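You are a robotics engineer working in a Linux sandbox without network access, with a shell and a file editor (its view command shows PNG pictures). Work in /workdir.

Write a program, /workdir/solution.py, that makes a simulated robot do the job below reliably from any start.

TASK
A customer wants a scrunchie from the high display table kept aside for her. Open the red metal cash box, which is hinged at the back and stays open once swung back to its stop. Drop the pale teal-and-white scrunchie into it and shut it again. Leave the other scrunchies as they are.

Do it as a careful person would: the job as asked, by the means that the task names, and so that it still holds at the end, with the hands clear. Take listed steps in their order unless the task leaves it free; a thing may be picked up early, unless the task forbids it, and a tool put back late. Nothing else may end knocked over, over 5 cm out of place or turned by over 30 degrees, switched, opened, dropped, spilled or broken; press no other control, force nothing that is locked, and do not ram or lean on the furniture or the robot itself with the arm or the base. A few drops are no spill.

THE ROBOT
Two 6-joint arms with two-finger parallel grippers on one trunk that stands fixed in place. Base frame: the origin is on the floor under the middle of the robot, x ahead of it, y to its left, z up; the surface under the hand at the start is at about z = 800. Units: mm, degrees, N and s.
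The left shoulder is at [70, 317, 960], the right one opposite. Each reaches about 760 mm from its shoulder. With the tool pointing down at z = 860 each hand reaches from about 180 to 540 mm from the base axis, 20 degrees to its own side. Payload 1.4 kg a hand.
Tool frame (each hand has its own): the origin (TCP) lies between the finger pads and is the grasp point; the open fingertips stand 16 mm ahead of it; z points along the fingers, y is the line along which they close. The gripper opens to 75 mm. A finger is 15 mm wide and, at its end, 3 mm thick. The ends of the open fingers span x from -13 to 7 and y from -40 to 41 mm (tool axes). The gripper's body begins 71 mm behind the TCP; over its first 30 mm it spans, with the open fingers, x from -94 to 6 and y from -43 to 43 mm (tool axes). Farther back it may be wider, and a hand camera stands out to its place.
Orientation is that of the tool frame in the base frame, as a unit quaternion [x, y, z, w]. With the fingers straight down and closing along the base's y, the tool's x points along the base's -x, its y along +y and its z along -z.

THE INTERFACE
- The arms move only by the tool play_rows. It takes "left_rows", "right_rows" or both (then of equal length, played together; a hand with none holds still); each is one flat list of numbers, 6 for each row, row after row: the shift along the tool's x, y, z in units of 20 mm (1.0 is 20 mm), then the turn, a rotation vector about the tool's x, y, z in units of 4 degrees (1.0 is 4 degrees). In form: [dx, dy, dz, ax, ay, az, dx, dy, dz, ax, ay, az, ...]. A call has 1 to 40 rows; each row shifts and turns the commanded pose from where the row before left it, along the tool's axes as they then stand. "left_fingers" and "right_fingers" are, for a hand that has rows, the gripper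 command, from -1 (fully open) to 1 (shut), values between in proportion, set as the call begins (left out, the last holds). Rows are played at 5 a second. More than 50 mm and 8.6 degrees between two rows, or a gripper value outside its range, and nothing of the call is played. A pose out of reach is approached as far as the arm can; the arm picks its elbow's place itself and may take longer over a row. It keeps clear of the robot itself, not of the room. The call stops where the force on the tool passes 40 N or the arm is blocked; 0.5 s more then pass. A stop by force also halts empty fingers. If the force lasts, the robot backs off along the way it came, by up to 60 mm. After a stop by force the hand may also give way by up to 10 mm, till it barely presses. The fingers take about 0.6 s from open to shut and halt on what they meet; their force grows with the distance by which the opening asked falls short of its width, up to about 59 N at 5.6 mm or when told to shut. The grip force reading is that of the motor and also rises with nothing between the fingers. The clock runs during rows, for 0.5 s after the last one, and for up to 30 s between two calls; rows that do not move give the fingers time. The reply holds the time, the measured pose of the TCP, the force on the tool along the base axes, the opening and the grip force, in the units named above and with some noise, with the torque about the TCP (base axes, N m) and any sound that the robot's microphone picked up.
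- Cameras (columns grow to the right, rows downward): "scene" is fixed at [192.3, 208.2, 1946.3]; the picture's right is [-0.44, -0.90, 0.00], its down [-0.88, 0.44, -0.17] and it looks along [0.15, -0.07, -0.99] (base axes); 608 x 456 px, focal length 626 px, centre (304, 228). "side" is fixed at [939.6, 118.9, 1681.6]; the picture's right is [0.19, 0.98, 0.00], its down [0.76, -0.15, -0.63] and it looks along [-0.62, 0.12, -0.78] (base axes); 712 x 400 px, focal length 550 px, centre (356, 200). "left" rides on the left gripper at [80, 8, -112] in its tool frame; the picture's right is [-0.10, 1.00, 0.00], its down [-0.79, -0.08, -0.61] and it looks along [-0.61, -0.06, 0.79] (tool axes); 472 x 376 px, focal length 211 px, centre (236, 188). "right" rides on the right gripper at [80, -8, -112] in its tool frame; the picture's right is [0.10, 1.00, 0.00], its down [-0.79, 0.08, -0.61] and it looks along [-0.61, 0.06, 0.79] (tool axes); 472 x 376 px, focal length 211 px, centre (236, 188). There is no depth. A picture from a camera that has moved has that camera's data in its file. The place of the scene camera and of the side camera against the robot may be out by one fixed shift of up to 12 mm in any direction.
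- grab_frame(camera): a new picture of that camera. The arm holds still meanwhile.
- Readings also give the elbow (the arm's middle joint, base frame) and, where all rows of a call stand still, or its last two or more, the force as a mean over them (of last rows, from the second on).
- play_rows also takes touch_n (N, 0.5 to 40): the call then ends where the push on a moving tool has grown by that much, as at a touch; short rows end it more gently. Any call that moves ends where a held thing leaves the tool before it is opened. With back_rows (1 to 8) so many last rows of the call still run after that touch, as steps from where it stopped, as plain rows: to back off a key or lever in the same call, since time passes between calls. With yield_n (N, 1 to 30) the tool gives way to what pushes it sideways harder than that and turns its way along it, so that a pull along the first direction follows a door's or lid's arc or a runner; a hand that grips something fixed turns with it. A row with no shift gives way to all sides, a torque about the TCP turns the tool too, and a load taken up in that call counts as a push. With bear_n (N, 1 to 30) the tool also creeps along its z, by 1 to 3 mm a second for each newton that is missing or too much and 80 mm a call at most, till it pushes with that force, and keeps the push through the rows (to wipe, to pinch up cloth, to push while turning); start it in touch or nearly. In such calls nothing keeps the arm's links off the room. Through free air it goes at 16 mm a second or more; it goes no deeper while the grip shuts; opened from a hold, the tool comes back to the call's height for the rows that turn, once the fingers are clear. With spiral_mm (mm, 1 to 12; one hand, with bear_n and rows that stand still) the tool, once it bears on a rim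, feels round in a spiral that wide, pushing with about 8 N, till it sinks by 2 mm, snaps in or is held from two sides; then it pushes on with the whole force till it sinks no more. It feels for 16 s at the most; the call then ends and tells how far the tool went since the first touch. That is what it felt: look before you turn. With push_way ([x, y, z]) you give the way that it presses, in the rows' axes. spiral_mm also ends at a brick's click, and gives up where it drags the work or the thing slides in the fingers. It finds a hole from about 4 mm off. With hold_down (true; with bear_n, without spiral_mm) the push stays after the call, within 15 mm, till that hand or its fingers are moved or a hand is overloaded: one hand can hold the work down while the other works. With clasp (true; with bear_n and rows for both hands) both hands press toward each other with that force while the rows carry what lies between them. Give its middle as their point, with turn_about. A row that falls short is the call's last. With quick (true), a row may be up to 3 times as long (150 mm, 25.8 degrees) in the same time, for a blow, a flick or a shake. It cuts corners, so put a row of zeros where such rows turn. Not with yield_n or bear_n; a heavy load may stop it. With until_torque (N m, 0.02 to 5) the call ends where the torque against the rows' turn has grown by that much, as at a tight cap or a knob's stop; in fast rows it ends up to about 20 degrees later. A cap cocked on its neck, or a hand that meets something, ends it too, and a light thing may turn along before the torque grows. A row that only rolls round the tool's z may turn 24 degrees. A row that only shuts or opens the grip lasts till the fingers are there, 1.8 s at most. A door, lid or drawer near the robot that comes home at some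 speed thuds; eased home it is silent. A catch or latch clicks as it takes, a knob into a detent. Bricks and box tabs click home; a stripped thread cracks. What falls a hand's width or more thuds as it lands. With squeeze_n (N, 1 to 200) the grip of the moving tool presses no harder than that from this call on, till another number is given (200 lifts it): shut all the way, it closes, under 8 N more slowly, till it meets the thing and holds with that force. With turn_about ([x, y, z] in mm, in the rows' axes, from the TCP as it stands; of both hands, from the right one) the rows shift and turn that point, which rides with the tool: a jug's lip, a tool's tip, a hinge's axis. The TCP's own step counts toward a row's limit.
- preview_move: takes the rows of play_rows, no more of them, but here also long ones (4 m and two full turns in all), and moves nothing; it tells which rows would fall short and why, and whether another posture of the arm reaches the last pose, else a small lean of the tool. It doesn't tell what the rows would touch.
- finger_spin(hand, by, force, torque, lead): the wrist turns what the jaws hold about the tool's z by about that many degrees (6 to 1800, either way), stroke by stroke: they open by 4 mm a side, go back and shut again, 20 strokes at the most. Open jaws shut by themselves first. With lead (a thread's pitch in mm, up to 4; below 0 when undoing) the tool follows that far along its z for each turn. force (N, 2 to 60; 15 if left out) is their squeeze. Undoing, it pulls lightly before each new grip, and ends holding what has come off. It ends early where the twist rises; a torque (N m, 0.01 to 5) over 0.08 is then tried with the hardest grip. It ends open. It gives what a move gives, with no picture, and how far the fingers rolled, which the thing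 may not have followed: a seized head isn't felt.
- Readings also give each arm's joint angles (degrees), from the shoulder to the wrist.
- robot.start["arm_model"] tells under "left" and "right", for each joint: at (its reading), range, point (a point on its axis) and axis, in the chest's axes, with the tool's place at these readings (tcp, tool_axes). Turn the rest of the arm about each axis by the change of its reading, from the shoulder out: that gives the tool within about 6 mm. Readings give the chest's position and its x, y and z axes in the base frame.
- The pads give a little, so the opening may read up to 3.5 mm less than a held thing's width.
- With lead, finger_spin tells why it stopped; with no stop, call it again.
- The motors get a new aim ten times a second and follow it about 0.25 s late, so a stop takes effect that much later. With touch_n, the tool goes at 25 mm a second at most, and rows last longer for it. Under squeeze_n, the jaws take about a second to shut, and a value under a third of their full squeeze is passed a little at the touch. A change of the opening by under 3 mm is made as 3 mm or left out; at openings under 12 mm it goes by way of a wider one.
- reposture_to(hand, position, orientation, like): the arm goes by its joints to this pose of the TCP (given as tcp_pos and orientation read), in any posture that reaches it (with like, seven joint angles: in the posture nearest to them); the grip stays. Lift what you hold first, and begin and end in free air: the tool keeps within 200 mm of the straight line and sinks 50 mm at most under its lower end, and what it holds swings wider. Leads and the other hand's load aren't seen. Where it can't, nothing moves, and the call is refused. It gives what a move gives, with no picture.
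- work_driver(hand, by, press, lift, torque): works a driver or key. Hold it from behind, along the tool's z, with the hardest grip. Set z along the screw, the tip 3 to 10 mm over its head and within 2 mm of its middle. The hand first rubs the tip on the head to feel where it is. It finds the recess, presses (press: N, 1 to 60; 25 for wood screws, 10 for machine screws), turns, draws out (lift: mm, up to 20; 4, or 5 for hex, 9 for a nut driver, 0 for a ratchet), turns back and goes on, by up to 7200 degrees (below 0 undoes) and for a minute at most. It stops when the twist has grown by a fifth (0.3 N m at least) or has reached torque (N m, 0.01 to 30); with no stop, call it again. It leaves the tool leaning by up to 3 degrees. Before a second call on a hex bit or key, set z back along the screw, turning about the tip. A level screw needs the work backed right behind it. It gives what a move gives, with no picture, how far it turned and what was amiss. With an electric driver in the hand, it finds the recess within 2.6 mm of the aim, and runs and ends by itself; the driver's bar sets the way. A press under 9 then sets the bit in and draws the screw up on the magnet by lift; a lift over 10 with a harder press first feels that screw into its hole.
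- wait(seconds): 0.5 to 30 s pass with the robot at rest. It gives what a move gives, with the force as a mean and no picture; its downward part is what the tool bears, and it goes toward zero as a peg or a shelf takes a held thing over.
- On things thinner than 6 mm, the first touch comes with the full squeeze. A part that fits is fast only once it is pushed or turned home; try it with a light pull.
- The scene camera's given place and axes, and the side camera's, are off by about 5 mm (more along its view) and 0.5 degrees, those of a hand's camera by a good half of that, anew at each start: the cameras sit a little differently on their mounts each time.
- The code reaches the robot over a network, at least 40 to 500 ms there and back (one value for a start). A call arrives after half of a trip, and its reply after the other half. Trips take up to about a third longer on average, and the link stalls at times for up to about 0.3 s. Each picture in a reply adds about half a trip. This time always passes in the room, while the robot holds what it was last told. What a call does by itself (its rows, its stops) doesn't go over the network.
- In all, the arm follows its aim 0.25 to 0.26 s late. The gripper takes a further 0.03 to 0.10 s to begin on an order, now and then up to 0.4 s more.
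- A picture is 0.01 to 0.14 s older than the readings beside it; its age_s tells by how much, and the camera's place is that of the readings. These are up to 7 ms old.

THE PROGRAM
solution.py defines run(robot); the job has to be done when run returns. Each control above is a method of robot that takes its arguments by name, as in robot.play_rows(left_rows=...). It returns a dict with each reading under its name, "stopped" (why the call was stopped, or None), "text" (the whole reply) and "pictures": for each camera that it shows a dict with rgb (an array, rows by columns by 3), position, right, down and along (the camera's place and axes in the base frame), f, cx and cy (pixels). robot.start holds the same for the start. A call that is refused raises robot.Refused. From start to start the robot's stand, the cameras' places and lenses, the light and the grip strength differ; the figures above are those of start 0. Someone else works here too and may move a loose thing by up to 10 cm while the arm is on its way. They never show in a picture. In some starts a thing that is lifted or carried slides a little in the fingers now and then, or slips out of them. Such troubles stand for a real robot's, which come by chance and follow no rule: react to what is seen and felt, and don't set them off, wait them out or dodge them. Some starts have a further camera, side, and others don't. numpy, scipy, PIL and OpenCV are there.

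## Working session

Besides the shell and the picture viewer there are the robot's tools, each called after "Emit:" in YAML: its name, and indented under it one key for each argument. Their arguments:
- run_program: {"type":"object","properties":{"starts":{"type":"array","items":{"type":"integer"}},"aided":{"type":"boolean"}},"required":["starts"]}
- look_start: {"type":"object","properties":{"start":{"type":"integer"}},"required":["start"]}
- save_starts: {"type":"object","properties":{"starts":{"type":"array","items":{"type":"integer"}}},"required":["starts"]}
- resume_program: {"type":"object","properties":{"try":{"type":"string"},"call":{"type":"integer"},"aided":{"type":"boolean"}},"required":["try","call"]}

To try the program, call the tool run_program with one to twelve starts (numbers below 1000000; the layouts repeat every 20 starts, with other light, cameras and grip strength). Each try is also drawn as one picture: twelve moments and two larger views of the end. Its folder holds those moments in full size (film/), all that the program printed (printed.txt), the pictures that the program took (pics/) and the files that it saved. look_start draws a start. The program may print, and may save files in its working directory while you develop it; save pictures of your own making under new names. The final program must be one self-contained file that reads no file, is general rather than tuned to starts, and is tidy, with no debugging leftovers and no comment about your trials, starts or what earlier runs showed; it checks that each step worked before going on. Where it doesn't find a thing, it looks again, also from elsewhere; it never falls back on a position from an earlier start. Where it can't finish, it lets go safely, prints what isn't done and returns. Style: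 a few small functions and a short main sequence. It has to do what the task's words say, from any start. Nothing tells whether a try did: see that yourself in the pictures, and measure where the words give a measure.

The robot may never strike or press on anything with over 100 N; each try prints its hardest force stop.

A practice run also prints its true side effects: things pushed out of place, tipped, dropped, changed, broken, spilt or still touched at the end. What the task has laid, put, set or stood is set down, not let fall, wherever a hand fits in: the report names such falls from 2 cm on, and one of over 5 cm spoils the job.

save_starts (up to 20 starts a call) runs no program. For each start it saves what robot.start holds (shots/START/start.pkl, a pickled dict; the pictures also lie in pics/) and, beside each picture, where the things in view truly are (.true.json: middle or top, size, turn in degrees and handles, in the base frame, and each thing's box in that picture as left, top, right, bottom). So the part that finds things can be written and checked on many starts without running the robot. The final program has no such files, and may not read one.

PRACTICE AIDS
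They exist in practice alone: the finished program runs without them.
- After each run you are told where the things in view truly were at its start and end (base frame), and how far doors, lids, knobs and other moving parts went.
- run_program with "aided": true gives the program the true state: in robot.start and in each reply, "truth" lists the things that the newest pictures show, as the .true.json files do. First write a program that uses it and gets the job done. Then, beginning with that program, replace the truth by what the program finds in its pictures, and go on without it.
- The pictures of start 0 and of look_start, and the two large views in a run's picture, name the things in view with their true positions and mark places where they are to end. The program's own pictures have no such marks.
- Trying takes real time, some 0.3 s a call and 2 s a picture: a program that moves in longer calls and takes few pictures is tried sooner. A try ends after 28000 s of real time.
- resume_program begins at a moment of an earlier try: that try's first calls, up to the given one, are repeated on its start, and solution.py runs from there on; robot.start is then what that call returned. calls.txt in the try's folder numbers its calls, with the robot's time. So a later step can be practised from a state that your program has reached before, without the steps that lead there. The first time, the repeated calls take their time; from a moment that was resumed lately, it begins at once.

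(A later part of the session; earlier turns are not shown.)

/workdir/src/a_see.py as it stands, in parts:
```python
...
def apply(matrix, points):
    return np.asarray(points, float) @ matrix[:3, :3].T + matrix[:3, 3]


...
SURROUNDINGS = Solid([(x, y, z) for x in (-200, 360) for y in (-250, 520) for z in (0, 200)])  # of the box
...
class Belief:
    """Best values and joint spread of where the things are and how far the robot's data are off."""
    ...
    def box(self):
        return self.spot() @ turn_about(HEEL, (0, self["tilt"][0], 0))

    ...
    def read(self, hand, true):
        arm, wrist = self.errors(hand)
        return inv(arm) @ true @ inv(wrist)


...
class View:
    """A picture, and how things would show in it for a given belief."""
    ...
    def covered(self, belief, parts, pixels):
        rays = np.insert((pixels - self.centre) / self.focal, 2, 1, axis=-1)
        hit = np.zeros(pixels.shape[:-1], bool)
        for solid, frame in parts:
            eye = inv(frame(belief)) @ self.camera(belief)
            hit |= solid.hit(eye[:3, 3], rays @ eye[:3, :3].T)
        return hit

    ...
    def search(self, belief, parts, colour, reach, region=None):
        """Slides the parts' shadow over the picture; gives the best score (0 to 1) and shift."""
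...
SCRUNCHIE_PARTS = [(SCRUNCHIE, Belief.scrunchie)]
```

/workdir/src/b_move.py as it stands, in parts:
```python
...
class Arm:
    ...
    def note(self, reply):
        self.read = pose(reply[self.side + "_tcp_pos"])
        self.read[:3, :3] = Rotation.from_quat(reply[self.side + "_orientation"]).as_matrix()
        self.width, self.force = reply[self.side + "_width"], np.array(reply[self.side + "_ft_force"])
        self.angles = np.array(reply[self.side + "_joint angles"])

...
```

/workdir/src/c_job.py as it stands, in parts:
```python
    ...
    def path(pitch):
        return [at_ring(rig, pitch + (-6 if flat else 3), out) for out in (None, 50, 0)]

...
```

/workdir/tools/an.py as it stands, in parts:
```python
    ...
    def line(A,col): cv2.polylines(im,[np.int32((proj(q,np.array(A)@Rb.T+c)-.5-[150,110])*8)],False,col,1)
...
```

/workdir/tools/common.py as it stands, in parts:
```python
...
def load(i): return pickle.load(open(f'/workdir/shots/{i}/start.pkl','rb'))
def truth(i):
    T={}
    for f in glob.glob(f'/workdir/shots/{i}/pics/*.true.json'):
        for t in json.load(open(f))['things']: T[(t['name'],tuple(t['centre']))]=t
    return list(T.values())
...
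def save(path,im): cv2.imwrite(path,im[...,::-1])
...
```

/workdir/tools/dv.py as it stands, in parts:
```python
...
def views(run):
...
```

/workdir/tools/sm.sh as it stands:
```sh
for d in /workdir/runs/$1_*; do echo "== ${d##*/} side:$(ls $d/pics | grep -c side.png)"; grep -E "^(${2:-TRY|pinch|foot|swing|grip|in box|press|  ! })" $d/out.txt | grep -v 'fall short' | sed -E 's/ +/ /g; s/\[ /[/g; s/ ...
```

```bash
cd /workdir; sh tools/sm.sh 070 "TRY|pinch|foot T|swing|grip|laid|caged|tipped|in box|press|  ! " 120; echo; sed -n '/^swing/,$p' runs/070_start6/out.txt | grep -v "fall short" | cut -c1-170 | head -70
```

```text
== 070_start0 side:3
TRY open the cash box|pinch 69.8 [-84.5 0. 55.8]| ! 52 stopped in row 3 (right hand): the force on the tool passed its limit at 40 N (the readings are from|foot True 21.8|foot True 19.3|swing [78, 70, 66] l [121.7 4.3 217.2] F[-6.6 3.6 -0.5] w69.6 box [0.4 2. 1. ] 0.0 0 lid 105.0|TRY put the teal scrunchie into it|grip 21.1|laid l [4.5 19.8 17.1] F[-2.1 0.7 1.8] w14.4 box [-0.8 1.2 1. ] 0.0 0 lid 105.0|in box 0.123 0.001|TRY shut the cash box|caged 70 66 l [137.9 56. 181.4] F[-0.2 -1.2 1.7] w62.4 box [-0.8 1.1 1. ] 0.0 0 lid 105.0|tipped l [48.8 56.2 181.5] F[3.7 -1.4 1. ] w62.4 box [-0.8 1.1 1. ] 0.0 0 lid 74.9| ! 116 heard: click|
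== 070_start1 side:3
TRY open the cash box|pinch 69.8 [-88.2 1. 55.3]| ! 50 stopped in row 3 (right hand): the force on the tool passed its limit at 40 N (the readings are from| ! 54 right hand OOR: row 1 (row 1: joint 4 at its end (1 is at the shoulder); short by 9.0 mm and 2.0 deg|foot True 20.8|foot True 21.0| ! 74 stopped in row 40 (left hand): the held thing left the tool; the commanded pose is now the measured |swing [78, 62, 54] l [91.9 -3.4 203.2] F[-2.9 0.5 -2. ] w39.7 box [-15. 1.4 1. ] 0.0 0 lid 105.0|TRY put the teal scrunchie into it|grip 21.7|laid l [3.9 19.9 19.4] F[1. -0.1 1.4] w13.9 box [-14.9 1.6 1. ] 0.0 0 lid 105.0|in box 0.146 0.001|TRY shut the cash box|caged 70 66 l [142.3 57.1 177. ] F[0.9 -0.2 1. ] w62.0 box [-15. 1.5 1. ] 0.0 0 lid 105.0|tipped l [47.6 58.8 180.6] F[3.9 -1.3 1.3] w62.0 box [-15. 1.5 1. ] 0.0 0 lid 57.7| ! 124 heard: click|
== 070_start2 side:3
TRY open the cash box|pinch 69.7 [-84.9 0.5 54.3]|foot True 14.3|foot True 19.6|swing [78, 70, 62] l [122.5 1. 218.7] F[4.2 0.2 2.8] w69.7 box [1.8 -1.4 1. ] 0.0 0 lid 102.1|TRY put the teal scrunchie into it|grip 20.0|laid l [4.8 17.5 19. ] F[-0.5 -0.7 1.1] w13.5 box [1.8 -1.3 1. ] 0.0 0 lid 105.0|in box 0.201 0.001|TRY shut the cash box|caged 65 66 l [142.1 55.4 174.6] F[5.7 -1.6 2.8] w61.6 box [1.8 -1.3 1. ] 0.0 0 lid 105.0|tipped l [51.1 57.3 181.8] F[4.8 -1. 1.7] w61.6 box [1.8 -1.3 1. ] 0.0 0 lid 76.1| ! 111 heard: click|
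== 070_start4 side:4
TRY open the cash box|pinch 69.8 [-87.4 0.5 55.6]| ! 44 stopped in row 3 (left hand): the held thing left the tool; the commanded pose is now the measured o|TRY open the cash box|pinch 69.4 [-85.3 0.5 55.9]|foot True 21.9|foot True 19.2|swing [78, 66, 58] l [112.2 -1.5 225.2] F[-4.2 0.7 -0.8] w69.8 box [-6.1 0.3 1. ] 1.0 0 lid 99.8|TRY put the teal scrunchie into it|grip 19.5|laid l [3.8 18.6 20.2] F[0.3 -0.3 1.1] w14.7 box [-6.1 0.3 1. ] 1.0 0 lid 105.0|in box 0.213 0.001|TRY shut the cash box|caged 65 66 l [139.9 57.6 179.1] F[1.3 -1.4 1.2] w61.8 box [-6.1 0.2 1. ] 1.0 0 lid 105.0|tipped l [48.6 58.8 181.8] F[5.4 -1.5 0.8] w61.8 box [-6.1 0.2 1. ] 1.0 0 lid 70.0| ! 177 heard: click|
== 070_start5 side:3
TRY open the cash box|pinch 69.5 [-87.1 0.7 55.8]|foot True 20.9|foot True 18.6|swing [78, 66, 58] l [115.4 5. 221. ] F[-9.7 5.5 -5.3] w69.7 box [7.9 -1.5 1. ] 1.0 0 lid 101.3|TRY put the teal scrunchie into it|grip 21.9|laid l [4. 18.5 18.8] F[0.4 -1.3 2.4] w13.5 box [7.8 -1.6 1. ] 1.0 0 lid 105.0|in box 0.143 0.001|TRY shut the cash box|caged 70 66 l [138.1 57.6 169.9] F[3.9 -2.7 1.5] w61.6 box [7.9 -1.5 1. ] 1.0 0 lid 105.0|tipped l [48.6 58.1 181. ] F[7.2 -3.8 3.2] w61.6 box [7.9 -1.5 1. ] 1.0 0 lid 74.5| ! 114 heard: click|
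== 070_start6 side:7
TRY open the cash box|pinch 69.8 [-87.4 0.4 55.8]|foot True 19.4|foot True 18.0|swing [78, 70, 62] l [120. 7.2 222.9] F[-0.5 2.2 1.1] w69.8 box [12.6 1.6 1. ] 2.0 0 lid 102.3|TRY put the teal scrunchie into it|in box 0.000 0.001|TRY put the teal scrunchie into it|in box 0.000 0.001|TRY put the teal scrunchie into it|in box 0.000 0.001|TRY put the teal scrunchie into it|in box 0.000 0.001|TRY put the teal scrunchie into it|in box 0.000 0.001|

swing [78, 70, 62]  l [120.    7.2 222.9] F[-0.5  2.2  1.1] w69.8 box [12.6  1.6  1. ] 2.0 0 lid 102.3
  fit9 box left 0.60 ['1.37+0.01', '1.52+1.00'] sh 0.93 tilt -0.0 lid 105.3/105.0 err [ 1.6 -5.6 -0.2 -1.7]
TRY put the teal scrunchie into it
  fit10 scr scene 0.78 [-148  -80] sh 0.00 [1.] lean [0. 0.]/1 err [ 0.8 -6.8 -4.2]
  fit11 scr side 0.87 [0 0] sh 0.00 [1.] lean [0. 0.]/1 err [ 0.8 -6.8 -4.2]
  fit12 scr left 0.29 [8 0] sh 0.00 [1.] lean [0. 0.]/1 err [ 0.7 -2.5 -5.5]
  fit13 box left 0.59 ['1.04+0.00', '1.47+1.00'] sh 0.89 tilt -0.0 lid 105.8/105.0 err [ 1.8 -5.  -0.2 -1.7]
in box 0.000 0.001
TRY put the teal scrunchie into it
  fit14 scr scene 0.78 [-148  -80] sh 0.00 [1.] lean [0. 0.]/1 err [ 0.8 -6.8 -4.2]
  fit15 scr side 0.86 [0 0] sh 0.00 [1.] lean [0. 0.]/1 err [ 0.8 -6.8 -4.2]
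  fit16 scr left 0.28 [4 0] sh 0.00 [1.] lean [0. 0.]/1 err [ 0.7 -4.5 -4.9]
  fit17 box left 0.58 ['1.03+0.00', '1.48+1.00'] sh 0.90 tilt -0.0 lid 105.8/105.0 err [ 1.8 -5.5 -0.2 -1.7]
in box 0.000 0.001
TRY put the teal scrunchie into it
  fit18 scr scene 0.78 [-148  -80] sh 0.00 [1.] lean [0. 0.]/1 err [ 0.8 -6.9 -4.2]
  fit19 scr side 0.86 [0 0] sh 0.00 [1.] lean [0. 0.]/1 err [ 0.8 -6.9 -4.2]
  fit20 scr left 0.29 [ 0 16] sh 0.00 [1.] lean [0. 0.]/1 err [ 5.4 -7.6  3.1]
  fit21 box left 0.58 ['1.02+0.00', '1.45+1.00'] sh 0.87 tilt -0.0 lid 105.7/105.0 err [ 1.8 -5.4 -0.2 -1.7]
in box 0.000 0.001
TRY put the teal scrunchie into it
  fit22 scr scene 0.78 [-148  -80] sh 0.00 [1.] lean [0. 0.]/1 err [ 0.8 -7.  -4.2]
  fit23 scr side 0.87 [0 0] sh 0.00 [1.] lean [0. 0.]/1 err [ 0.8 -7.  -4.2]
  fit24 scr left 0.29 [4 0] sh 0.00 [1.] lean [0. 0.]/1 err [ 0.7 -4.7 -4.9]
  fit25 box left 0.58 ['0.99+0.00', '1.48+1.00'] sh 0.91 tilt -0.0 lid 105.8/105.0 err [ 2.  -5.8 -0.2 -1.7]
in box 0.000 0.001
TRY put the teal scrunchie into it
  fit26 scr scene 0.78 [-148  -80] sh 0.00 [1.] lean [0. 0.]/1 err [ 0.7 -7.1 -4.2]
  fit27 scr side 0.86 [0 0] sh 0.00 [1.] lean [0. 0.]/1 err [ 0.7 -7.1 -4.2]
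  fit28 scr left 0.29 [4 0] sh 0.00 [1.] lean [0. 0.]/1 err [ 0.7 -4.7 -4.9]
  fit29 box left 0.58 ['0.98+0.00', '1.47+1.00'] sh 0.89 tilt -0.0 lid 105.9/105.0 err [ 1.8 -5.9 -0.2 -1.7]
in box 0.000 0.001
end  l [-79.8  16.  194.5] F[-0.3  1.  -0.3] w55.0 box [12.6  1.6  1. ] 2.0 0 lid 105.0
```

```bash
cd /workdir; ls runs/070_start6/pics | grep png | head -30 | tr '\n' ' '; cat > /tmp/t_v.py <<'E'
import sys; sys.path.insert(0,'/workdir/tools')
from common import *
S={}; exec(open('/workdir/src/a_see.py').read(),S)
import glob
fs=sorted(glob.glob('/workdir/runs/070_start6/pics/*_left.png'))
print(fs)
f=cv2.imread('/workdir/runs/070_start6/fit012.jpg')
import pickle
L=pickle.load(open('/workdir/runs/070_start6/log.pkl','rb'))
idx=[i for i,r in enumerate(L) if 'side' in r.get('pictures',{})]
print(idx)
k=[i for i,r in enumerate(L) if i>idx[2] and 'left' in r.get('pictures',{})][0]
im=L[k]['pictures']['left']['rgb']; t=S['tealness'](im.astype(np.float32))
a=cv2.resize(im,None,fx=2,fy=2,interpolation=cv2.INTER_CUBIC); b=cv2.resize((np.clip(t/2.5,0,1)*255).astype(np.uint8),None,fx=2,fy=2)
save('/workdir/view/v.png',np.hstack([f[...,::-1],np.dstack([b]*3)]))
E
python3 /tmp/t_v.py
```

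```text
000_left.png 000_right.png 000_scene.png 000_side.png 003_scene.png 004_side.png 005_right.png 008_left.png 010_left.png 013_left.png 015_left.png 018_left.png 028_left.png 031_right.png 034_right.png 039_left.png 042_left.png 044_left.png 046_left.png 049_left.png 051_left.png 053_left.png 056_left.png 058_left.png 060_left.png 067_left.png 069_left.png 088_left.png 091_scene.png 092_side.png ['/workdir/runs/070_start6/pics/000_left.png', '/workdir/runs/070_start6/pics/008_left.png', '/workdir/runs/070_start6/pics/010_left.png', '/workdir/runs/070_start6/pics/013_left.png', '/workdir/runs/070_start6/pics/015_left.png', '/workdir/runs/070_start6/pics/018_left.png', '/workdir/runs/070_start6/pics/028_left.png', '/workdir/runs/070_start6/pics/039_left.png', '/workdir/runs/070_start6/pics/042_left.png', '/workdir/runs/070_start6/pics/044_left.png', '/workdir/runs/070_start6/pics/046_left.png', '/workdir/runs/070_start6/pics/049_left.png', '/workdir/runs/070_start6/pics/051_left.png', '/workdir/runs/070_start6/pics/053_left.png', '/workdir/runs/070_start6/pics/056_left.png', '/workdir/runs/070_start6/pics/058_left.png', '/workdir/runs/070_start6/pics/060_left.png', '/workdir/runs/070_start6/pics/067_left.png', '/workdir/runs/070_start6/pics/069_left.png', '/workdir/runs/070_start6/pics/088_left.png', '/workdir/runs/070_start6/pics/096_left.png', '/workdir/runs/070_start6/pics/099_left.png', '/workdir/runs/070_start6/pics/100_left.png', '/workdir/runs/070_start6/pics/108_left.png', '/workdir/runs/070_start6/pics/110_left.png', '/workdir/runs/070_start6/pics/111_left.png', '/workdir/runs/070_start6/pics/120_left.png', '/workdir/runs/070_start6/pics/122_left.png', '/workdir/runs/070_start6/pics/123_left.png', '/workdir/runs/070_start6/pics/132_left.png', '/workdir/runs/070_start6/pics/134_left.png',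 '/workdir/runs/070_start6/pics/135_left.png', '/workdir/runs/070_start6/pics/144_left.png', '/workdir/runs/070_start6/pics/146_left.png', '/workdir/runs/070_start6/pics/147_left.png']
[0, 4, 77, 88, 99, 110, 121]
```

View /workdir/view/v.png

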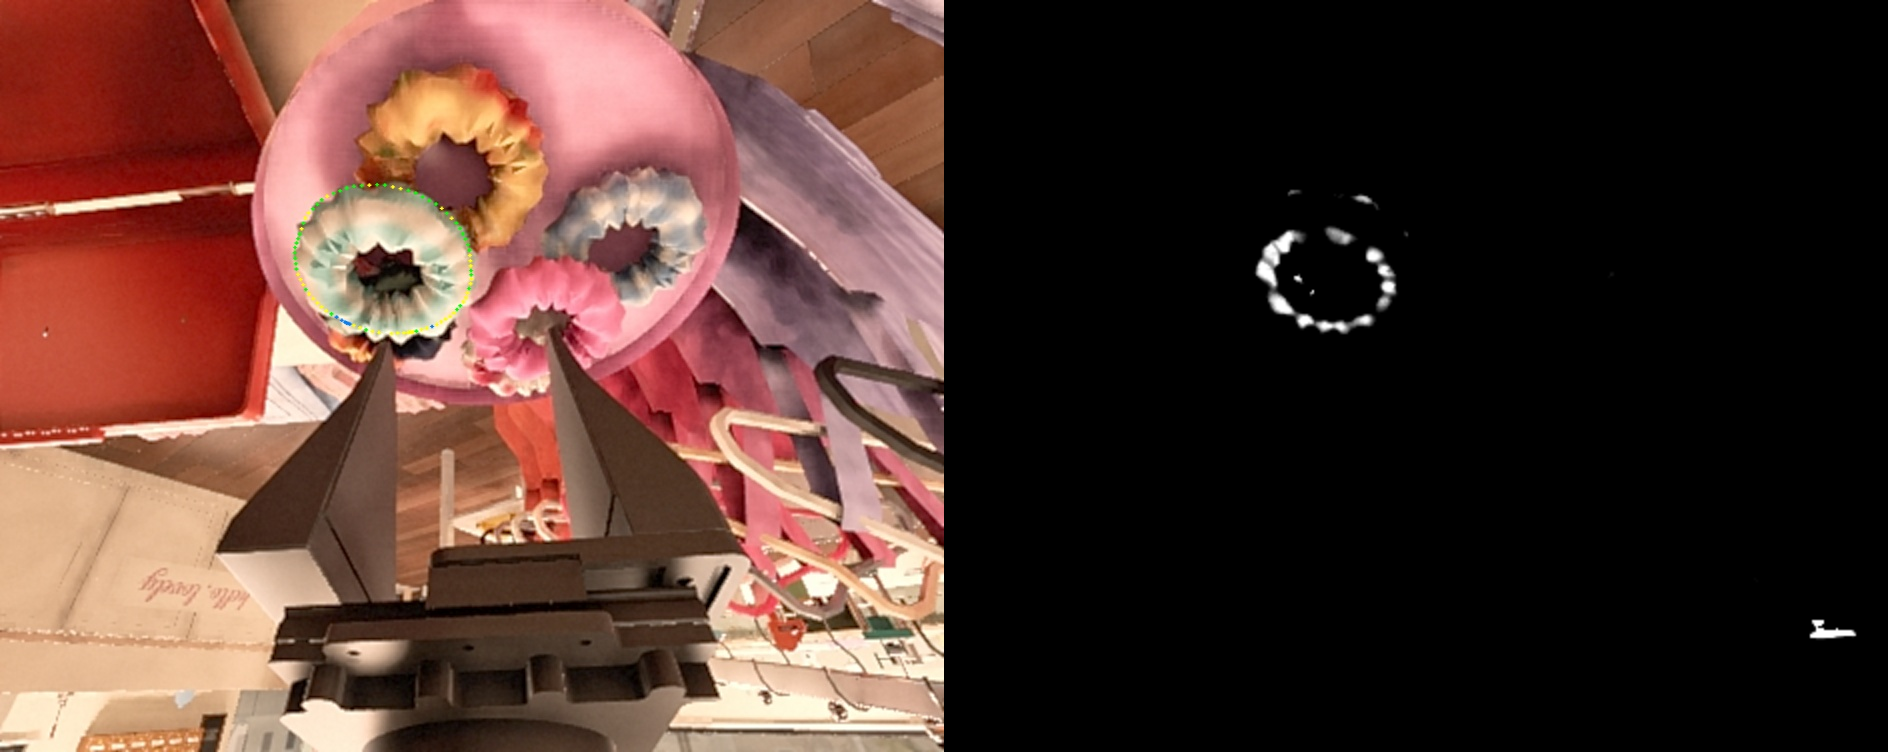

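```bash
cd /workdir; ls -d runs/*/log.pkl | wc -l; du -sh runs; cat > /tmp/t_coll.py <<'E'
import sys; sys.path.insert(0,'/workdir/tools')
from common import *
import re,os
out={}
for f in sorted(glob.glob('/workdir/runs/*/log.pkl'),reverse=True):
    run,s=re.search(r'(\d+)_start(\d+)',f).groups(); s=int(s)
    if s in out or int(run)<30: continue
    try: L=pickle.load(open(f,'rb'))
    except Exception as e: continue
    if 'arm_model' not in L[0] or L[0].get('time',0)>1: continue
    idx=[i for i,r in enumerate(L) if i>0 and 'scene' in r.get('pictures',{})]
    if len(idx)<2: continue
    keep=[]; last=None
    for i,r in enumerate(L):
        if 'left_tcp_pos' in r: last=r
        for c,p in r.get('pictures',{}).items():
            if i>=idx[1]: keep.append((i,c,p,{k:v for k,v in last.items() if k not in('pictures','text')}))
    out[s]=(run,{k:v for k,v in L[0].items()},keep)
    print(s,run,len(keep),end=' | ')
pickle.dump(out,open('/tmp/views.pkl','wb'))
E
time python3 /tmp/t_coll.py; cat /tmp/t_sv.py; for d in runs/0[5-7]*; do grep -h "scr \(left\|right\)" $d/out.txt 2>/dev/null | head -1 | awk -v d=${d##*/} '{printf "%s:%s ", d, $4}'; done
```

```text
147
5.1G	runs
6 070 25 | 5 070 11 | 4 070 35 | 2 070 11 | 1 070 12 | 0 070 11 | 55 069 11 | 255 069 13 | 175 069 11 | 155 069 13 | 75 068 11 | 14 063 21 | 10 063 23 | 8 062 21 | 41 062 17 | 30 062 18 | 7 061 17 | 13 061 13 | 9 060 20 | 46 058 11 | 36 058 11 | 3 058 11 | 16 058 11 | 47 056 20 | 42 056 20 | 48 055 10 | 45 055 10 | 44 055 10 | 34 053 10 | 33 053 10 | 31 053 10 | 32 052 10 | 27 052 10 | 26 052 10 | 25 052 10 | 20 052 10 | 24 051 10 | 22 051 10 | 21 051 11 | 19 051 10 | 18 051 10 | 17 051 10 | 11 050 10 | import sys,pickle,glob,json,os
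import numpy as np
src=open('/workdir/src/a_see.py').read()+open('/workdir/src/b_move.py').read()+open('/workdir/src/c_job.py').read()
N=[]
def NOTE(what,view,fitted,parts,colour,score,shift,share): N.append((round(score,2),round(float(share),2)))
exec(src)
sys.path.insert(0,'/workdir/tools'); from common import truth
np.set_printoptions(precision=0,suppress=True,linewidth=200)
from multiprocessing import Pool
def one(d):
    st=pickle.load(open(d+'/start.pkl','rb')); n=int(d.split('/')[-1]); o=str(n)
    t=[t for t in truth(n) if t['name']=='cash box'][0]; B=pose((*t['centre'][:2],800),(0,0,t['yaw']+90)); ring=apply(B,(83,220,171))
    for cam in ('scene','side'):
        if cam not in st['pictures']: continue
        N.clear(); v=View(cam,st['pictures'][cam]); b=Belief(); f=match_box(v,box_guesses(v,b),400)
        if f is None: o+=f' | {cam} NOBOX {N}'; f=b; f['box']=(*t['centre'][:2],0,t['yaw']+90)
        g=spot_scrunchie(v,scrunchie_guesses(v,f),400)
        e=f['box']-(*t['centre'][:2],0,t['yaw']+90); bad=abs(e).max()>(32 if cam=='scene' else 50) or abs(e[3])>6 or f['lid'][0]>10 or g is None or norm((g['scrunchie']-ring)[:2])>70
        if bad: o+=f" | {cam} BAD {e} {N[0]} {None if g is None else g['scrunchie']-ring} {N[1][0]}"
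    return o
with Pool(os.cpu_count()) as p: R=p.map(one,sorted(glob.glob('/workdir/shots/*'),key=lambda p:int(p.split('/')[-1])))
for r in R:
    if 'BAD' in r or 'NOBOX' in r: print(r)
print(len(R))
050_start10:0.33 050_start11:0.24 050_start13:0.29 050_start14:0.31 050_start8:0.27 050_start9:0.36 051_start17:0.36 051_start18:0.37 051_start19:0.35 051_start20:0.30 051_start21:0.30 051_start22:0.33 051_start24:0.55 052_start16:0.33 052_start20:0.29 052_start25:0.38 052_start26:0.28 052_start27:0.21 052_start30:0.27 052_start31:0.36 052_start32:0.35 053_start16:0.35 053_start30:0.31 053_start31:0.37 053_start33:0.37 053_start34:0.29 053_start36:0.30 055_start41:0.41 055_start42:0.32 055_start44:0.28 055_start45:0.32 055_start46:0.33 055_start47:0.29 055_start48:0.39 056_start0:0.74 056_start1:0.45 056_start2:0.95 056_start3:0.96 056_start4:0.62 056_start42:0.64 056_start47:0.70 056_start5:0.51 058_start0:0.72 058_start10:0.83 058_start16:0.88 058_start3:1.08 058_start36:0.73 058_start46:0.79 059_start10:0.20 059_start2:0.40 059_start3:0.26 060_start0:0.73 060_start13:0.89 060_start14:0.57 060_start7:0.36 060_start8:0.51 060_start9:0.99 061_start0:0.76 061_start13:0.57 061_start14:0.55 061_start7:0.65 061_start8:0.34 062_start0:0.72 062_start14:0.47 062_start30:0.53 062_start41:0.68 062_start8:0.60 063_start10:0.67 063_start14:0.54 068_start55:0.79 068_start75:0.82 069_start155:0.77 069_start175:0.72 069_start255:0.83 069_start55:0.83 070_start0:0.63 070_start1:0.59 070_start2:0.92 070_start4:0.95 070_start5:0.78 070_start6:0.29 
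real	0m6.152s
user	0m1.084s
sys	0m3.145s
```

```bash
cd /workdir; cat > /tmp/t_wb.py <<'E'
import sys; sys.path.insert(0,'/workdir/tools')
import pickle,numpy as np
src=open('/workdir/src/a_see.py').read()+open('/workdir/src/b_move.py').read()+open('/workdir/src/c_job.py').read()
def NOTE(*a): pass
exec(src)
from common import zoom,save,crop
np.set_printoptions(precision=2,suppress=True,linewidth=200)
D=pickle.load(open('/tmp/views.pkl','rb'))
def chroma(px,k=25):
    r,g,b=np.log(px+k).T; return np.c_[g-r,g-b]
rows=[];ims=[]
for s,(run,st,keep) in sorted(D.items()):
    if 'truth' not in st: continue
    t=[t for t in st['truth'] if t['name']=='cash box'][0]; b=Belief(); b['box']=(*t['centre'][:2],0,t['yaw']+90); b['scrunchie']=apply(b.box(),(83,220,171)); b['ruffle']=1
    side='right' if t['centre'][1]<0 else 'left'
    arm=Arm(side,st); i,c,p,r=[k for k in keep if k[1]==side][0]; arm.note(r)
    v=View(side,p,arm); sc,sh=v.search(b,SCRUNCHIE_PARTS,tealness,60)
    grid=np.moveaxis(np.indices(v.rgb.shape[:2])[::-1],0,-1).astype(float)
    ring=v.covered(b,SCRUNCHIE_PARTS,grid-sh); 
    grip=cv2.erode(v.covered(b,v.gripper[:4],grid).astype(np.uint8),np.ones((11,11)))>0
    palm=cv2.erode(v.covered(b,v.gripper[4:],grid).astype(np.uint8),np.ones((11,11)))>0
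    R=v.rgb[ring]; R=R[R[:,1]>45]; cr=chroma(R); G=v.rgb[grip]; 
    m=G.mean(0); allm=v.rgb.reshape(-1,3).mean(0)
    cast=np.log(m[1]/m[[0,2]]); ca=np.log(allm[1]/allm[[0,2]])
    rows.append((sc,*np.percentile(cr[:,0],(25,75)),np.median(cr[:,1]),*cast,*ca,m[1],R[:,1].mean()))
    print(s,run,np.array(rows[-1]))
rows=np.array(rows); print(np.corrcoef(rows.T)); print(rows.mean(0),rows.std(0))
E
python3 /tmp/t_wb.py
```

```text
0 070 [  0.64  -0.15   0.09   0.14  -0.26   0.1   -0.44   0.07  65.98 140.86]
1 070 [  0.55  -0.14   0.05   0.13  -0.34   0.18  -0.39   0.08  42.88 127.46]
2 070 [  0.91  -0.06   0.15   0.12  -0.23   0.13  -0.36   0.08  41.18 136.17]
3 058 [  0.96  -0.05   0.15   0.12  -0.33   0.22  -0.38   0.1   26.78 148.83]
4 070 [  0.69  -0.06   0.1    0.07  -0.17   0.08  -0.31   0.17  28.38 132.39]
5 070 [  0.78  -0.11   0.12   0.13  -0.24   0.14  -0.44   0.07  57.62 133.15]
6 070 [  0.28  -0.2   -0.     0.2   -0.52   0.35  -0.54   0.2   35.01 160.58]
7 061 [  0.66  -0.14   0.09   0.16  -0.28   0.2   -0.37   0.11  48.23 127.41]
8 062 [  0.73  -0.11   0.11   0.12  -0.45   0.19  -0.43   0.06  25.19 132.57]
9 060 [  0.91  -0.05   0.13   0.09  -0.26   0.15  -0.32   0.05  39.65 150.76]
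10 063 [  0.69  -0.09   0.1    0.12  -0.43   0.23  -0.41   0.1   20.07 123.26]
11 050 [  0.64  -0.09   0.07   0.11  -0.32   0.14  -0.39   0.08  49.01 173.87]
13 061 [  0.72  -0.09   0.13   0.1   -0.19   0.15  -0.37   0.15  51.96 133.57]
14 063 [  0.51  -0.07   0.12   0.07  -0.39   0.18  -0.39   0.07  24.65 147.47]
16 058 [  0.88  -0.06   0.15   0.11  -0.35   0.17  -0.43   0.08  24.82 135.7 ]
17 051 [  0.93  -0.05   0.17   0.05  -0.27   0.03  -0.39  -0.    33.11 143.14]
18 051 [  0.91  -0.05   0.19   0.12  -0.26   0.14  -0.39   0.08  36.19 145.7 ]
19 051 [  0.91  -0.05   0.17   0.1   -0.34   0.16  -0.39   0.06  25.06 134.77]
20 052 [  0.73  -0.09   0.1    0.1   -0.41   0.17  -0.41   0.06  28.76 163.5 ]
21 051 [  0.8   -0.11   0.13   0.18  -0.2    0.1   -0.38   0.11  47.33 122.22]
22 051 [  0.83  -0.07   0.12   0.07  -0.15   0.03  -0.35   0.02  61.65 141.02]
24 051 [  1.32   0.04   0.23   0.04  -0.1    0.04  -0.23  -0.01  49.72 150.23]
25 052 [  0.98  -0.04   0.17   0.1   -0.26   0.13  -0.37   0.05  25.56 114.3 ]
26 052 [  0.76  -0.11   0.12   0.09  -0.35   0.08  -0.45   0.03  34.   136.35]
27 052 [  0.5   -0.19   0.05   0.13  -0.41   0.17  -0.46   0.08  34.54 125.92]
30 062 [  0.63  -0.14   0.09   0.13  -0.26   0.12  -0.4    0.08  44.9  103.2 ]
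31 053 [  0.94  -0.05   0.17   0.05  -0.19   0.03  -0.36  -0.02  45.53 133.57]
32 052 [  0.87  -0.06   0.12   0.11  -0.28   0.16  -0.32   0.05  43.12 154.12]
33 053 [  0.9   -0.06   0.14   0.11  -0.29   0.16  -0.37   0.07  32.97 139.1 ]
34 053 [  0.73  -0.12   0.12   0.14  -0.19   0.11  -0.4    0.08  71.26 130.6 ]
36 058 [  0.76  -0.09   0.11   0.14  -0.29   0.21  -0.4    0.1   43.06 139.17]
41 062 [  1.22   0.01   0.16   0.04  -0.16   0.06  -0.28   0.02  40.25 141.35]
42 056 [  0.75  -0.11   0.11   0.11  -0.25   0.1   -0.38   0.05  44.32 124.64]
46 058 [  0.8   -0.07   0.11   0.12  -0.31   0.2   -0.39   0.09  43.89 156.75]
47 056 [  0.76  -0.1    0.1    0.14  -0.24   0.16  -0.36   0.08  58.43 145.04]
55 069 [  0.83  -0.07   0.16   0.07  -0.11   0.04  -0.25   0.09  75.21 147.75]
75 068 [  0.95  -0.03   0.12   0.05  -0.19   0.12  -0.24   0.1   56.79 156.98]
155 069 [  0.8   -0.05   0.14   0.08  -0.1    0.1   -0.24   0.13  89.17 139.3 ]
175 069 [  0.72  -0.05   0.09   0.06  -0.13   0.08  -0.24   0.1  103.1  189.7 ]
255 069 [  0.85  -0.06   0.13   0.07  -0.16   0.1   -0.25   0.11  78.16 181.86]
[[ 1.    0.87  0.89 -0.59  0.55 -0.53  0.58 -0.59  0.    0.05]
 [ 0.87  1.    0.84 -0.77  0.54 -0.48  0.72 -0.41  0.04  0.28]
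 [ 0.89  0.84  1.   -0.58  0.5  -0.54  0.48 -0.54 -0.06 -0.06]
 [-0.59 -0.77 -0.58  1.   -0.52  0.7  -0.69  0.48 -0.18 -0.29]
 [ 0.55  0.54  0.5  -0.52  1.   -0.78  0.81 -0.15  0.69  0.1 ]
 [-0.53 -0.48 -0.54  0.7  -0.78  1.   -0.57  0.55 -0.42  0.02]
 [ 0.58  0.72  0.48 -0.69  0.81 -0.57  1.   -0.11  0.55  0.35]
 [-0.59 -0.41 -0.54  0.48 -0.15  0.55 -0.11  1.    0.14  0.1 ]
 [ 0.    0.04 -0.06 -0.18  0.69 -0.42  0.55  0.14  1.    0.4 ]
 [ 0.05  0.28 -0.06 -0.29  0.1   0.02  0.35  0.1   0.4   1.  ]]
[  0.79  -0.08   0.12   0.1   -0.27   0.13  -0.37   0.08  45.69 141.61] [ 0.18  0.05  0.04  0.04  0.1   0.06  0.07  0.04 18.41 16.78]
```

```bash
cd /workdir; cat > /tmp/t_data.py <<'E'
# collects views with the ring's true place, for colour tests
import sys; sys.path.insert(0,'/workdir/tools')
import pickle,numpy as np,glob
src=open('/workdir/src/a_see.py').read()+open('/workdir/src/b_move.py').read()+open('/workdir/src/c_job.py').read()
def NOTE(*a): pass
exec(src)
from common import truth
D=pickle.load(open('/tmp/views.pkl','rb')); out=[]
def bel(t):
    b=Belief(); b['box']=(*t['centre'][:2],0,t['yaw']+90); b['scrunchie']=apply(b.box(),(83,220,171)); b['ruffle']=1; return b
def add(kind,s,v,b,reach):
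    sc,sh=v.search(b,SCRUNCHIE_PARTS,tealness,reach)
    grid=np.moveaxis(np.indices(v.rgb.shape[:2])[::-1],0,-1).astype(float)
    g4=grid[1::4,1::4]+0.5
    e=dict(kind=kind,s=s,rgb=v.rgb.astype(np.uint8),ring=v.covered(b,SCRUNCHIE_PARTS,grid-sh),region=v.covered(b,[(SURROUNDINGS,Belief.spot)],grid),
           fing=v.covered(b,v.gripper[:4],grid),grip=v.covered(b,v.gripper,grid),sc=sc)
    out.append(e)
for d in sorted(glob.glob('/workdir/shots/*'),key=lambda p:int(p.split('/')[-1])):
    st=pickle.load(open(d+'/start.pkl','rb')); n=int(d.split('/')[-1])
    b=bel([t for t in truth(n) if t['name']=='cash box'][0])
    for cam in ('scene','side'):
        if cam in st['pictures']: add(cam,n,View(cam,st['pictures'][cam]),b,20)
for s,(run,st,keep) in sorted(D.items()):
    if 'truth' not in st: continue
    t=[t for t in st['truth'] if t['name']=='cash box'][0]; b=bel(t)
    side='right' if t['centre'][1]<0 else 'left'
    arm=Arm(side,st)
    for i,c,p,r in [k for k in keep if k[1]==side][:2 if s!=6 else 1]:
        arm.note(r); add('hand',s,View(side,p,arm),b,60)
pickle.dump(out,open('/tmp/rings.pkl','wb'))
for k in ('scene','side','hand'): print(k,sorted((round(e['sc'],2),e['s']) for e in out if e['kind']==k)[:14],sum(e['kind']==k for e in out))
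E
time python3 /tmp/t_data.py
```

```text
scene [(0.57, 1002), (0.58, 39), (0.59, 2002), (0.6, 55), (0.61, 75), (0.62, 31), (0.64, 2017), (0.66, 37), (0.66, 2005), (0.68, 1), (0.7, 1004), (0.71, 2008), (0.73, 4), (0.73, 16)] 78
side [(0.58, 1007), (0.58, 2008), (0.63, 1017), (0.63, 2000), (0.64, 20), (0.64, 2006), (0.67, 6015), (0.68, 1), (0.68, 11), (0.69, 22), (0.69, 1001), (0.7, 16), (0.72, 33), (0.75, 175)] 78
hand [(0.28, 6), (0.5, 27), (0.51, 14), (0.52, 27), (0.55, 1), (0.57, 1), (0.61, 11), (0.63, 30), (0.64, 0), (0.64, 0), (0.64, 11), (0.66, 7), (0.69, 4), (0.69, 10)] 79
real	4m40.869s
user	3m12.541s
sys	1m27.050s
```

```bash
cd /workdir; cat > /tmp/t_sc.py <<'E'
import pickle,numpy as np,cv2
E=pickle.load(open('/tmp/rings.pkl','rb'))
def wg(rgb):
    r,g,b=np.moveaxis(np.log(rgb+25.),-1,0); return (r-b)/2,g-(r+b)/2
ims=[]
for kind in ('scene','side','hand'):
    H=[np.zeros((200,300)),np.zeros((200,300))]; pts=[]
    for e in E:
        if e['kind']!=kind: continue
        w,g=wg(e['rgb']); ok=(e['rgb'][...,1]>45)&~e['grip']
        big=cv2.dilate(e['ring'].astype(np.uint8),np.ones((9,9)))>0
        for k,m in enumerate((e['ring']&ok,e['region']&ok&~big)):
            H[k]+=np.histogram2d(g[m],w[m],bins=(200,300),range=((-0.15,0.25),(-0.3,0.3)))[0]/e['ring'].sum()
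        m=e['ring']&ok; t=g[m]-w[m]>np.percentile(g[m]-w[m],60); pts.append((np.median(w[m][t]),np.median(g[m][t])))
    H=[cv2.GaussianBlur(h,(0,0),1.5) for h in H]; top=H[0].max()
    im=np.dstack([np.clip(H[1]/top,0,1)**.5,np.clip(H[0]/top,0,1)**.5,0*H[0]])[::-1]*255
    im=cv2.resize(im.astype(np.uint8),None,fx=2,fy=2)
    P=lambda w,g:(int((w+.3)*1000),int((0.25-g)*1000))
    for x in np.arange(-.3,.31,.1): cv2.line(im,P(x,-.15),P(x,.25),(70,70,70)); cv2.putText(im,f'{x:.1f}',P(x,-.14),0,.4,(255,255,255))
    for y in np.arange(-.1,.25,.05): cv2.line(im,P(-.3,y),P(.3,y),(70,70,70)); cv2.putText(im,f'{y:.2f}',P(-.29,y),0,.4,(255,255,255))
    for p in pts: cv2.circle(im,P(*p),2,(255,255,255),-1)
    ims.append(im)
cv2.imwrite('/workdir/view/sc.png',np.hstack(ims)[...,::-1])
E
time python3 /tmp/t_sc.py
```

```text
real	0m6.256s
user	0m5.337s
sys	0m0.921s
```

View /workdir/view/sc.png

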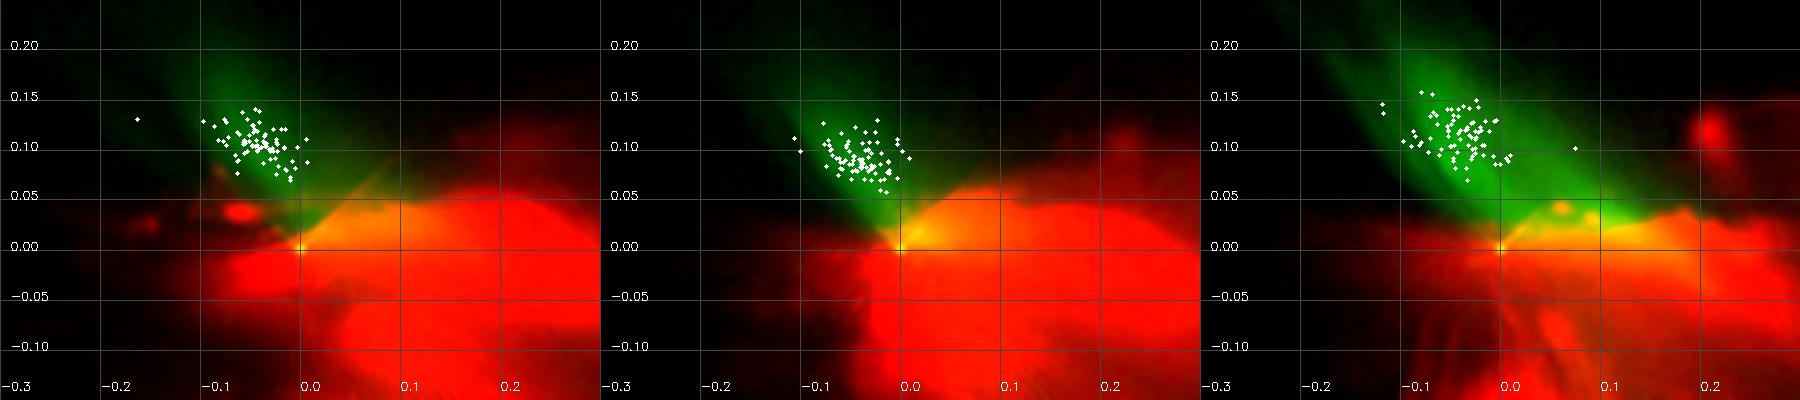

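```bash
cd /workdir; cat > /tmp/t_cand.py <<'E'
import pickle,numpy as np,cv2
E=pickle.load(open('/tmp/rings.pkl','rb'))
c=lambda x:np.clip(x,0,1)
def A(r,g,b): return 2.5*c((g-r)/.1)*c((g-b+.07)/.06)
def mk(g0,dg,w0,dw,k=0,top=2.5):
    def f(r,g,b):
        w=(r-b)/2; gn=g-(r+b)/2
        return top*c((gn-g0-k*abs(w))/dg)*c((w0-w)/dw)
    return f
C={'A':A,'B1':mk(.03,.06,.17,.08),'B2':mk(.02,.08,.17,.1),'B3':mk(.04,.06,.15,.1),'B4':mk(.01,.08,.18,.1,.25),'B5':mk(.02,.06,.18,.1,.3)}
for e in E:
    rs=lambda m:cv2.resize(m.astype(np.float32),None,fx=.25,fy=.25,interpolation=cv2.INTER_AREA)
    sh=(rs(e['ring'])>.5).astype(np.float32); bo=cv2.dilate(sh,np.ones((5,5)))-sh; T=sh/sh.sum()-bo/bo.sum()
    ys,xs=np.nonzero(T); e['T']=T[ys.min():ys.max()+1,xs.min():xs.max()+1]; e['at']=(ys.min(),xs.min()); e['off']=(rs(e['grip'])>.5)|(rs(e['region'])<.5)
for cast in ((0,0),(.06,0),(.12,0),(-.06,0),(-.12,0),(0,.04),(0,-.04)):
    gain=np.exp([cast[0],cast[1],-cast[0]]).astype(np.float32); res={}
    for e in E:
        rgb=np.minimum(e['rgb']*gain,255); r,g,b=np.moveaxis(np.log(rgb+25),-1,0); ok=rgb[...,1]>45
        for n,f in C.items():
            s=cv2.resize((f(r,g,b)*ok).astype(np.float32),None,fx=.25,fy=.25,interpolation=cv2.INTER_AREA)*2-1; s[e['off']]=0
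            M=cv2.matchTemplate(s,e['T'],cv2.TM_CCORR)/2; yy,xx=np.indices(M.shape); d=np.hypot(yy-e['at'][0],xx-e['at'][1]); D=max(e['T'].shape)
            res.setdefault((n,e['kind']),[]).append((M[d<=3].max(),M[d>.8*D].max()))
    print('cast',cast)
    for n in C:
        o=f'  {n:3s}'
        for k in('scene','side','hand'):
            a=np.array(res[n,k]); o+=f' | {k} true min {a[:,0].min():.2f} med {np.median(a[:,0]):.2f} false max {a[:,1].max():.2f} med {np.median(a[:,1]):.2f} bad {((a[:,0]<.3)|(a[:,1]>a[:,0])).sum()}'
        print(o)
E
time python3 /tmp/t_cand.py
```

```text
cast (0, 0)
  A   | scene true min 0.59 med 0.83 false max 0.92 med 0.12 bad 0 | side true min 0.58 med 0.88 false max 0.37 med 0.13 bad 0 | hand true min 0.28 med 0.80 false max 0.18 med 0.14 bad 1
  B1  | scene true min 0.63 med 0.89 false max 0.58 med 0.12 bad 0 | side true min 0.45 med 0.79 false max 0.40 med 0.13 bad 0 | hand true min 0.62 med 0.89 false max 0.18 med 0.14 bad 0
  B2  | scene true min 0.62 med 0.89 false max 0.53 med 0.12 bad 0 | side true min 0.46 med 0.80 false max 0.42 med 0.16 bad 0 | hand true min 0.60 med 0.89 false max 0.20 med 0.14 bad 0
  B3  | scene true min 0.50 med 0.77 false max 0.44 med 0.12 bad 0 | side true min 0.33 med 0.67 false max 0.21 med 0.13 bad 0 | hand true min 0.47 med 0.78 false max 0.18 med 0.14 bad 0
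  B4  | scene true min 0.64 med 0.88 false max 0.51 med 0.12 bad 0 | side true min 0.52 med 0.83 false max 0.42 med 0.14 bad 0 | hand true min 0.57 med 0.87 false max 0.18 med 0.14 bad 0
  B5  | scene true min 0.59 med 0.86 false max 0.51 med 0.12 bad 0 | side true min 0.50 med 0.79 false max 0.35 med 0.13 bad 0 | hand true min 0.55 med 0.85 false max 0.18 med 0.14 bad 0
cast (0.06, 0)
  A   | scene true min 0.28 med 0.62 false max 1.10 med 0.12 bad 1 | side true min 0.28 med 0.59 false max 0.18 med 0.12 bad 2 | hand true min 0.09 med 0.60 false max 0.18 med 0.14 bad 1
  B1  | scene true min 0.61 med 0.84 false max 0.55 med 0.12 bad 0 | side true min 0.47 med 0.78 false max 0.77 med 0.15 bad 0 | hand true min 0.41 med 0.85 false max 0.18 med 0.14 bad 0
  B2  | scene true min 0.59 med 0.82 false max 0.50 med 0.13 bad 0 | side true min 0.51 med 0.80 false max 0.67 med 0.18 bad 0 | hand true min 0.32 med 0.81 false max 0.18 med 0.14 bad 0
  B3  | scene true min 0.45 med 0.71 false max 0.40 med 0.12 bad 0 | side true min 0.32 med 0.65 false max 0.45 med 0.13 bad 0 | hand true min 0.19 med 0.71 false max 0.18 med 0.14 bad 1
  B4  | scene true min 0.56 med 0.80 false max 0.50 med 0.12 bad 0 | side true min 0.50 med 0.77 false max 0.58 med 0.14 bad 0 | hand true min 0.33 med 0.80 false max 0.18 med 0.14 bad 0
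  B5  | scene true min 0.53 med 0.78 false max 0.53 med 0.12 bad 0 | side true min 0.44 med 0.74 false max 0.52 med 0.13 bad 0 | hand true min 0.31 med 0.78 false max 0.18 med 0.14 bad 0
cast (0.12, 0)
  A   | scene true min 0.07 med 0.39 false max 0.48 med 0.12 bad 20 | side true min 0.04 med 0.31 false max 0.15 med 0.12 bad 37 | hand true min 0.01 med 0.40 false max 0.18 med 0.14 bad 22
  B1  | scene true min 0.54 med 0.78 false max 0.72 med 0.22 bad 1 | side true min 0.57 med 0.77 false max 1.07 med 0.40 bad 2 | hand true min 0.09 med 0.72 false max 0.18 med 0.14 bad 1
  B2  | scene true min 0.46 med 0.74 false max 0.66 med 0.19 bad 1 | side true min 0.48 med 0.73 false max 0.76 med 0.32 bad 0 | hand true min 0.06 med 0.66 false max 0.18 med 0.14 bad 1
  B3  | scene true min 0.33 med 0.61 false max 0.39 med 0.13 bad 0 | side true min 0.32 med 0.57 false max 0.51 med 0.16 bad 0 | hand true min 0.01 med 0.55 false max 0.18 med 0.14 bad 4
  B4  | scene true min 0.41 med 0.70 false max 0.58 med 0.15 bad 1 | side true min 0.43 med 0.67 false max 0.69 med 0.25 bad 1 | hand true min 0.09 med 0.63 false max 0.18 med 0.14 bad 1
  B5  | scene true min 0.39 med 0.67 false max 0.52 med 0.13 bad 0 | side true min 0.38 med 0.63 false max 0.69 med 0.16 bad 2 | hand true min 0.09 med 0.61 false max 0.18 med 0.14 bad 1
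cast (-0.06, 0)
  A   | scene true min 0.76 med 1.07 false max 0.85 med 0.24 bad 1 | side true min 0.61 med 1.14 false max 0.98 med 0.41 bad 1 | hand true min 0.52 med 0.96 false max 0.24 med 0.14 bad 0
  B1  | scene true min 0.63 med 0.91 false max 0.80 med 0.13 bad 0 | side true min 0.45 med 0.80 false max 0.99 med 0.18 bad 1 | hand true min 0.62 med 0.92 false max 0.19 med 0.14 bad 0
  B2  | scene true min 0.63 med 0.92 false max 0.73 med 0.13 bad 0 | side true min 0.47 med 0.81 false max 0.75 med 0.21 bad 0 | hand true min 0.62 med 0.92 false max 0.21 med 0.14 bad 0
  B3  | scene true min 0.51 med 0.79 false max 0.63 med 0.12 bad 0 | side true min 0.34 med 0.68 false max 0.46 med 0.13 bad 0 | hand true min 0.48 med 0.81 false max 0.18 med 0.14 bad 0
  B4  | scene true min 0.58 med 0.89 false max 0.61 med 0.13 bad 0 | side true min 0.41 med 0.74 false max 0.69 med 0.25 bad 0 | hand true min 0.55 med 0.89 false max 0.30 med 0.14 bad 0
  B5  | scene true min 0.50 med 0.85 false max 0.57 med 0.12 bad 0 | side true min 0.33 med 0.67 false max 0.66 med 0.17 bad 0 | hand true min 0.48 med 0.86 false max 0.24 med 0.14 bad 0
cast (-0.12, 0)
  A   | scene true min 0.41 med 0.89 false max 1.37 med 0.47 bad 11 | side true min 0.15 med 0.72 false max 1.34 med 0.69 bad 44 | hand true min 0.42 med 0.91 false max 0.83 med 0.14 bad 2
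  B1  | scene true min 0.62 med 0.93 false max 1.16 med 0.25 bad 0 | side true min 0.54 med 0.83 false max 1.43 med 0.34 bad 1 | hand true min 0.63 med 0.93 false max 0.71 med 0.14 bad 0
  B2  | scene true min 0.63 med 0.95 false max 1.06 med 0.24 bad 0 | side true min 0.57 med 0.84 false max 1.28 med 0.38 bad 1 | hand true min 0.64 med 0.94 false max 0.57 med 0.13 bad 0
  B3  | scene true min 0.51 med 0.81 false max 1.09 med 0.13 bad 0 | side true min 0.38 med 0.70 false max 1.07 med 0.20 bad 1 | hand true min 0.48 med 0.82 false max 0.38 med 0.14 bad 0
  B4  | scene true min 0.48 med 0.81 false max 0.72 med 0.22 bad 0 | side true min 0.30 med 0.64 false max 1.24 med 0.35 bad 5 | hand true min 0.41 med 0.83 false max 0.66 med 0.14 bad 1
  B5  | scene true min 0.39 med 0.72 false max 0.67 med 0.16 bad 1 | side true min 0.19 med 0.53 false max 1.32 med 0.28 bad 9 | hand true min 0.30 med 0.79 false max 0.66 med 0.14 bad 2
cast (0, 0.04)
  A   | scene true min 0.71 med 1.00 false max 1.14 med 0.28 bad 0 | side true min 0.73 med 1.12 false max 0.79 med 0.26 bad 0 | hand true min 0.44 med 0.93 false max 0.48 med 0.17 bad 0
  B1  | scene true min 0.96 med 1.29 false max 0.99 med 0.34 bad 0 | side true min 0.90 med 1.27 false max 1.00 med 0.49 bad 0 | hand true min 0.82 med 1.26 false max 0.78 med 0.14 bad 0
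  B2  | scene true min 0.95 med 1.25 false max 0.90 med 0.33 bad 0 | side true min 0.89 med 1.25 false max 0.84 med 0.46 bad 0 | hand true min 0.74 med 1.21 false max 0.69 med 0.14 bad 0
  B3  | scene true min 0.82 med 1.10 false max 0.83 med 0.15 bad 0 | side true min 0.79 med 1.09 false max 0.73 med 0.26 bad 0 | hand true min 0.58 med 1.07 false max 0.49 med 0.14 bad 0
  B4  | scene true min 0.89 med 1.22 false max 0.77 med 0.32 bad 0 | side true min 0.90 med 1.26 false max 0.87 med 0.43 bad 0 | hand true min 0.74 med 1.18 false max 0.61 med 0.14 bad 0
  B5  | scene true min 0.86 med 1.20 false max 0.84 med 0.22 bad 0 | side true min 0.88 med 1.24 false max 1.01 med 0.36 bad 0 | hand true min 0.72 med 1.15 false max 0.60 med 0.14 bad 0
cast (0, -0.04)
  A   | scene true min 0.38 med 0.66 false max 0.44 med 0.12 bad 0 | side true min 0.38 med 0.65 false max 0.15 med 0.12 bad 0 | hand true min 0.14 med 0.64 false max 0.18 med 0.14 bad 1
  B1  | scene true min 0.24 med 0.55 false max 0.15 med 0.12 bad 4 | side true min 0.09 med 0.43 false max 0.15 med 0.12 bad 12 | hand true min 0.20 med 0.59 false max 0.18 med 0.14 bad 2
  B2  | scene true min 0.27 med 0.55 false max 0.18 med 0.12 bad 4 | side true min 0.12 med 0.43 false max 0.15 med 0.12 bad 10 | hand true min 0.23 med 0.59 false max 0.18 med 0.14 bad 1
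  B3  | scene true min 0.17 med 0.45 false max 0.13 med 0.12 bad 9 | side true min 0.04 med 0.34 false max 0.15 med 0.12 bad 31 | hand true min 0.13 med 0.51 false max 0.18 med 0.14 bad 5
  B4  | scene true min 0.29 med 0.54 false max 0.14 med 0.12 bad 2 | side true min 0.14 med 0.42 false max 0.15 med 0.12 bad 10 | hand true min 0.24 med 0.59 false max 0.18 med 0.14 bad 1
  B5  | scene true min 0.25 med 0.52 false max 0.13 med 0.12 bad 5 | side true min 0.09 med 0.38 false max 0.15 med 0.12 bad 18 | hand true min 0.19 med 0.57 false max 0.18 med 0.14 bad 3
real	0m50.816s
user	0m49.395s
sys	0m1.435s
```

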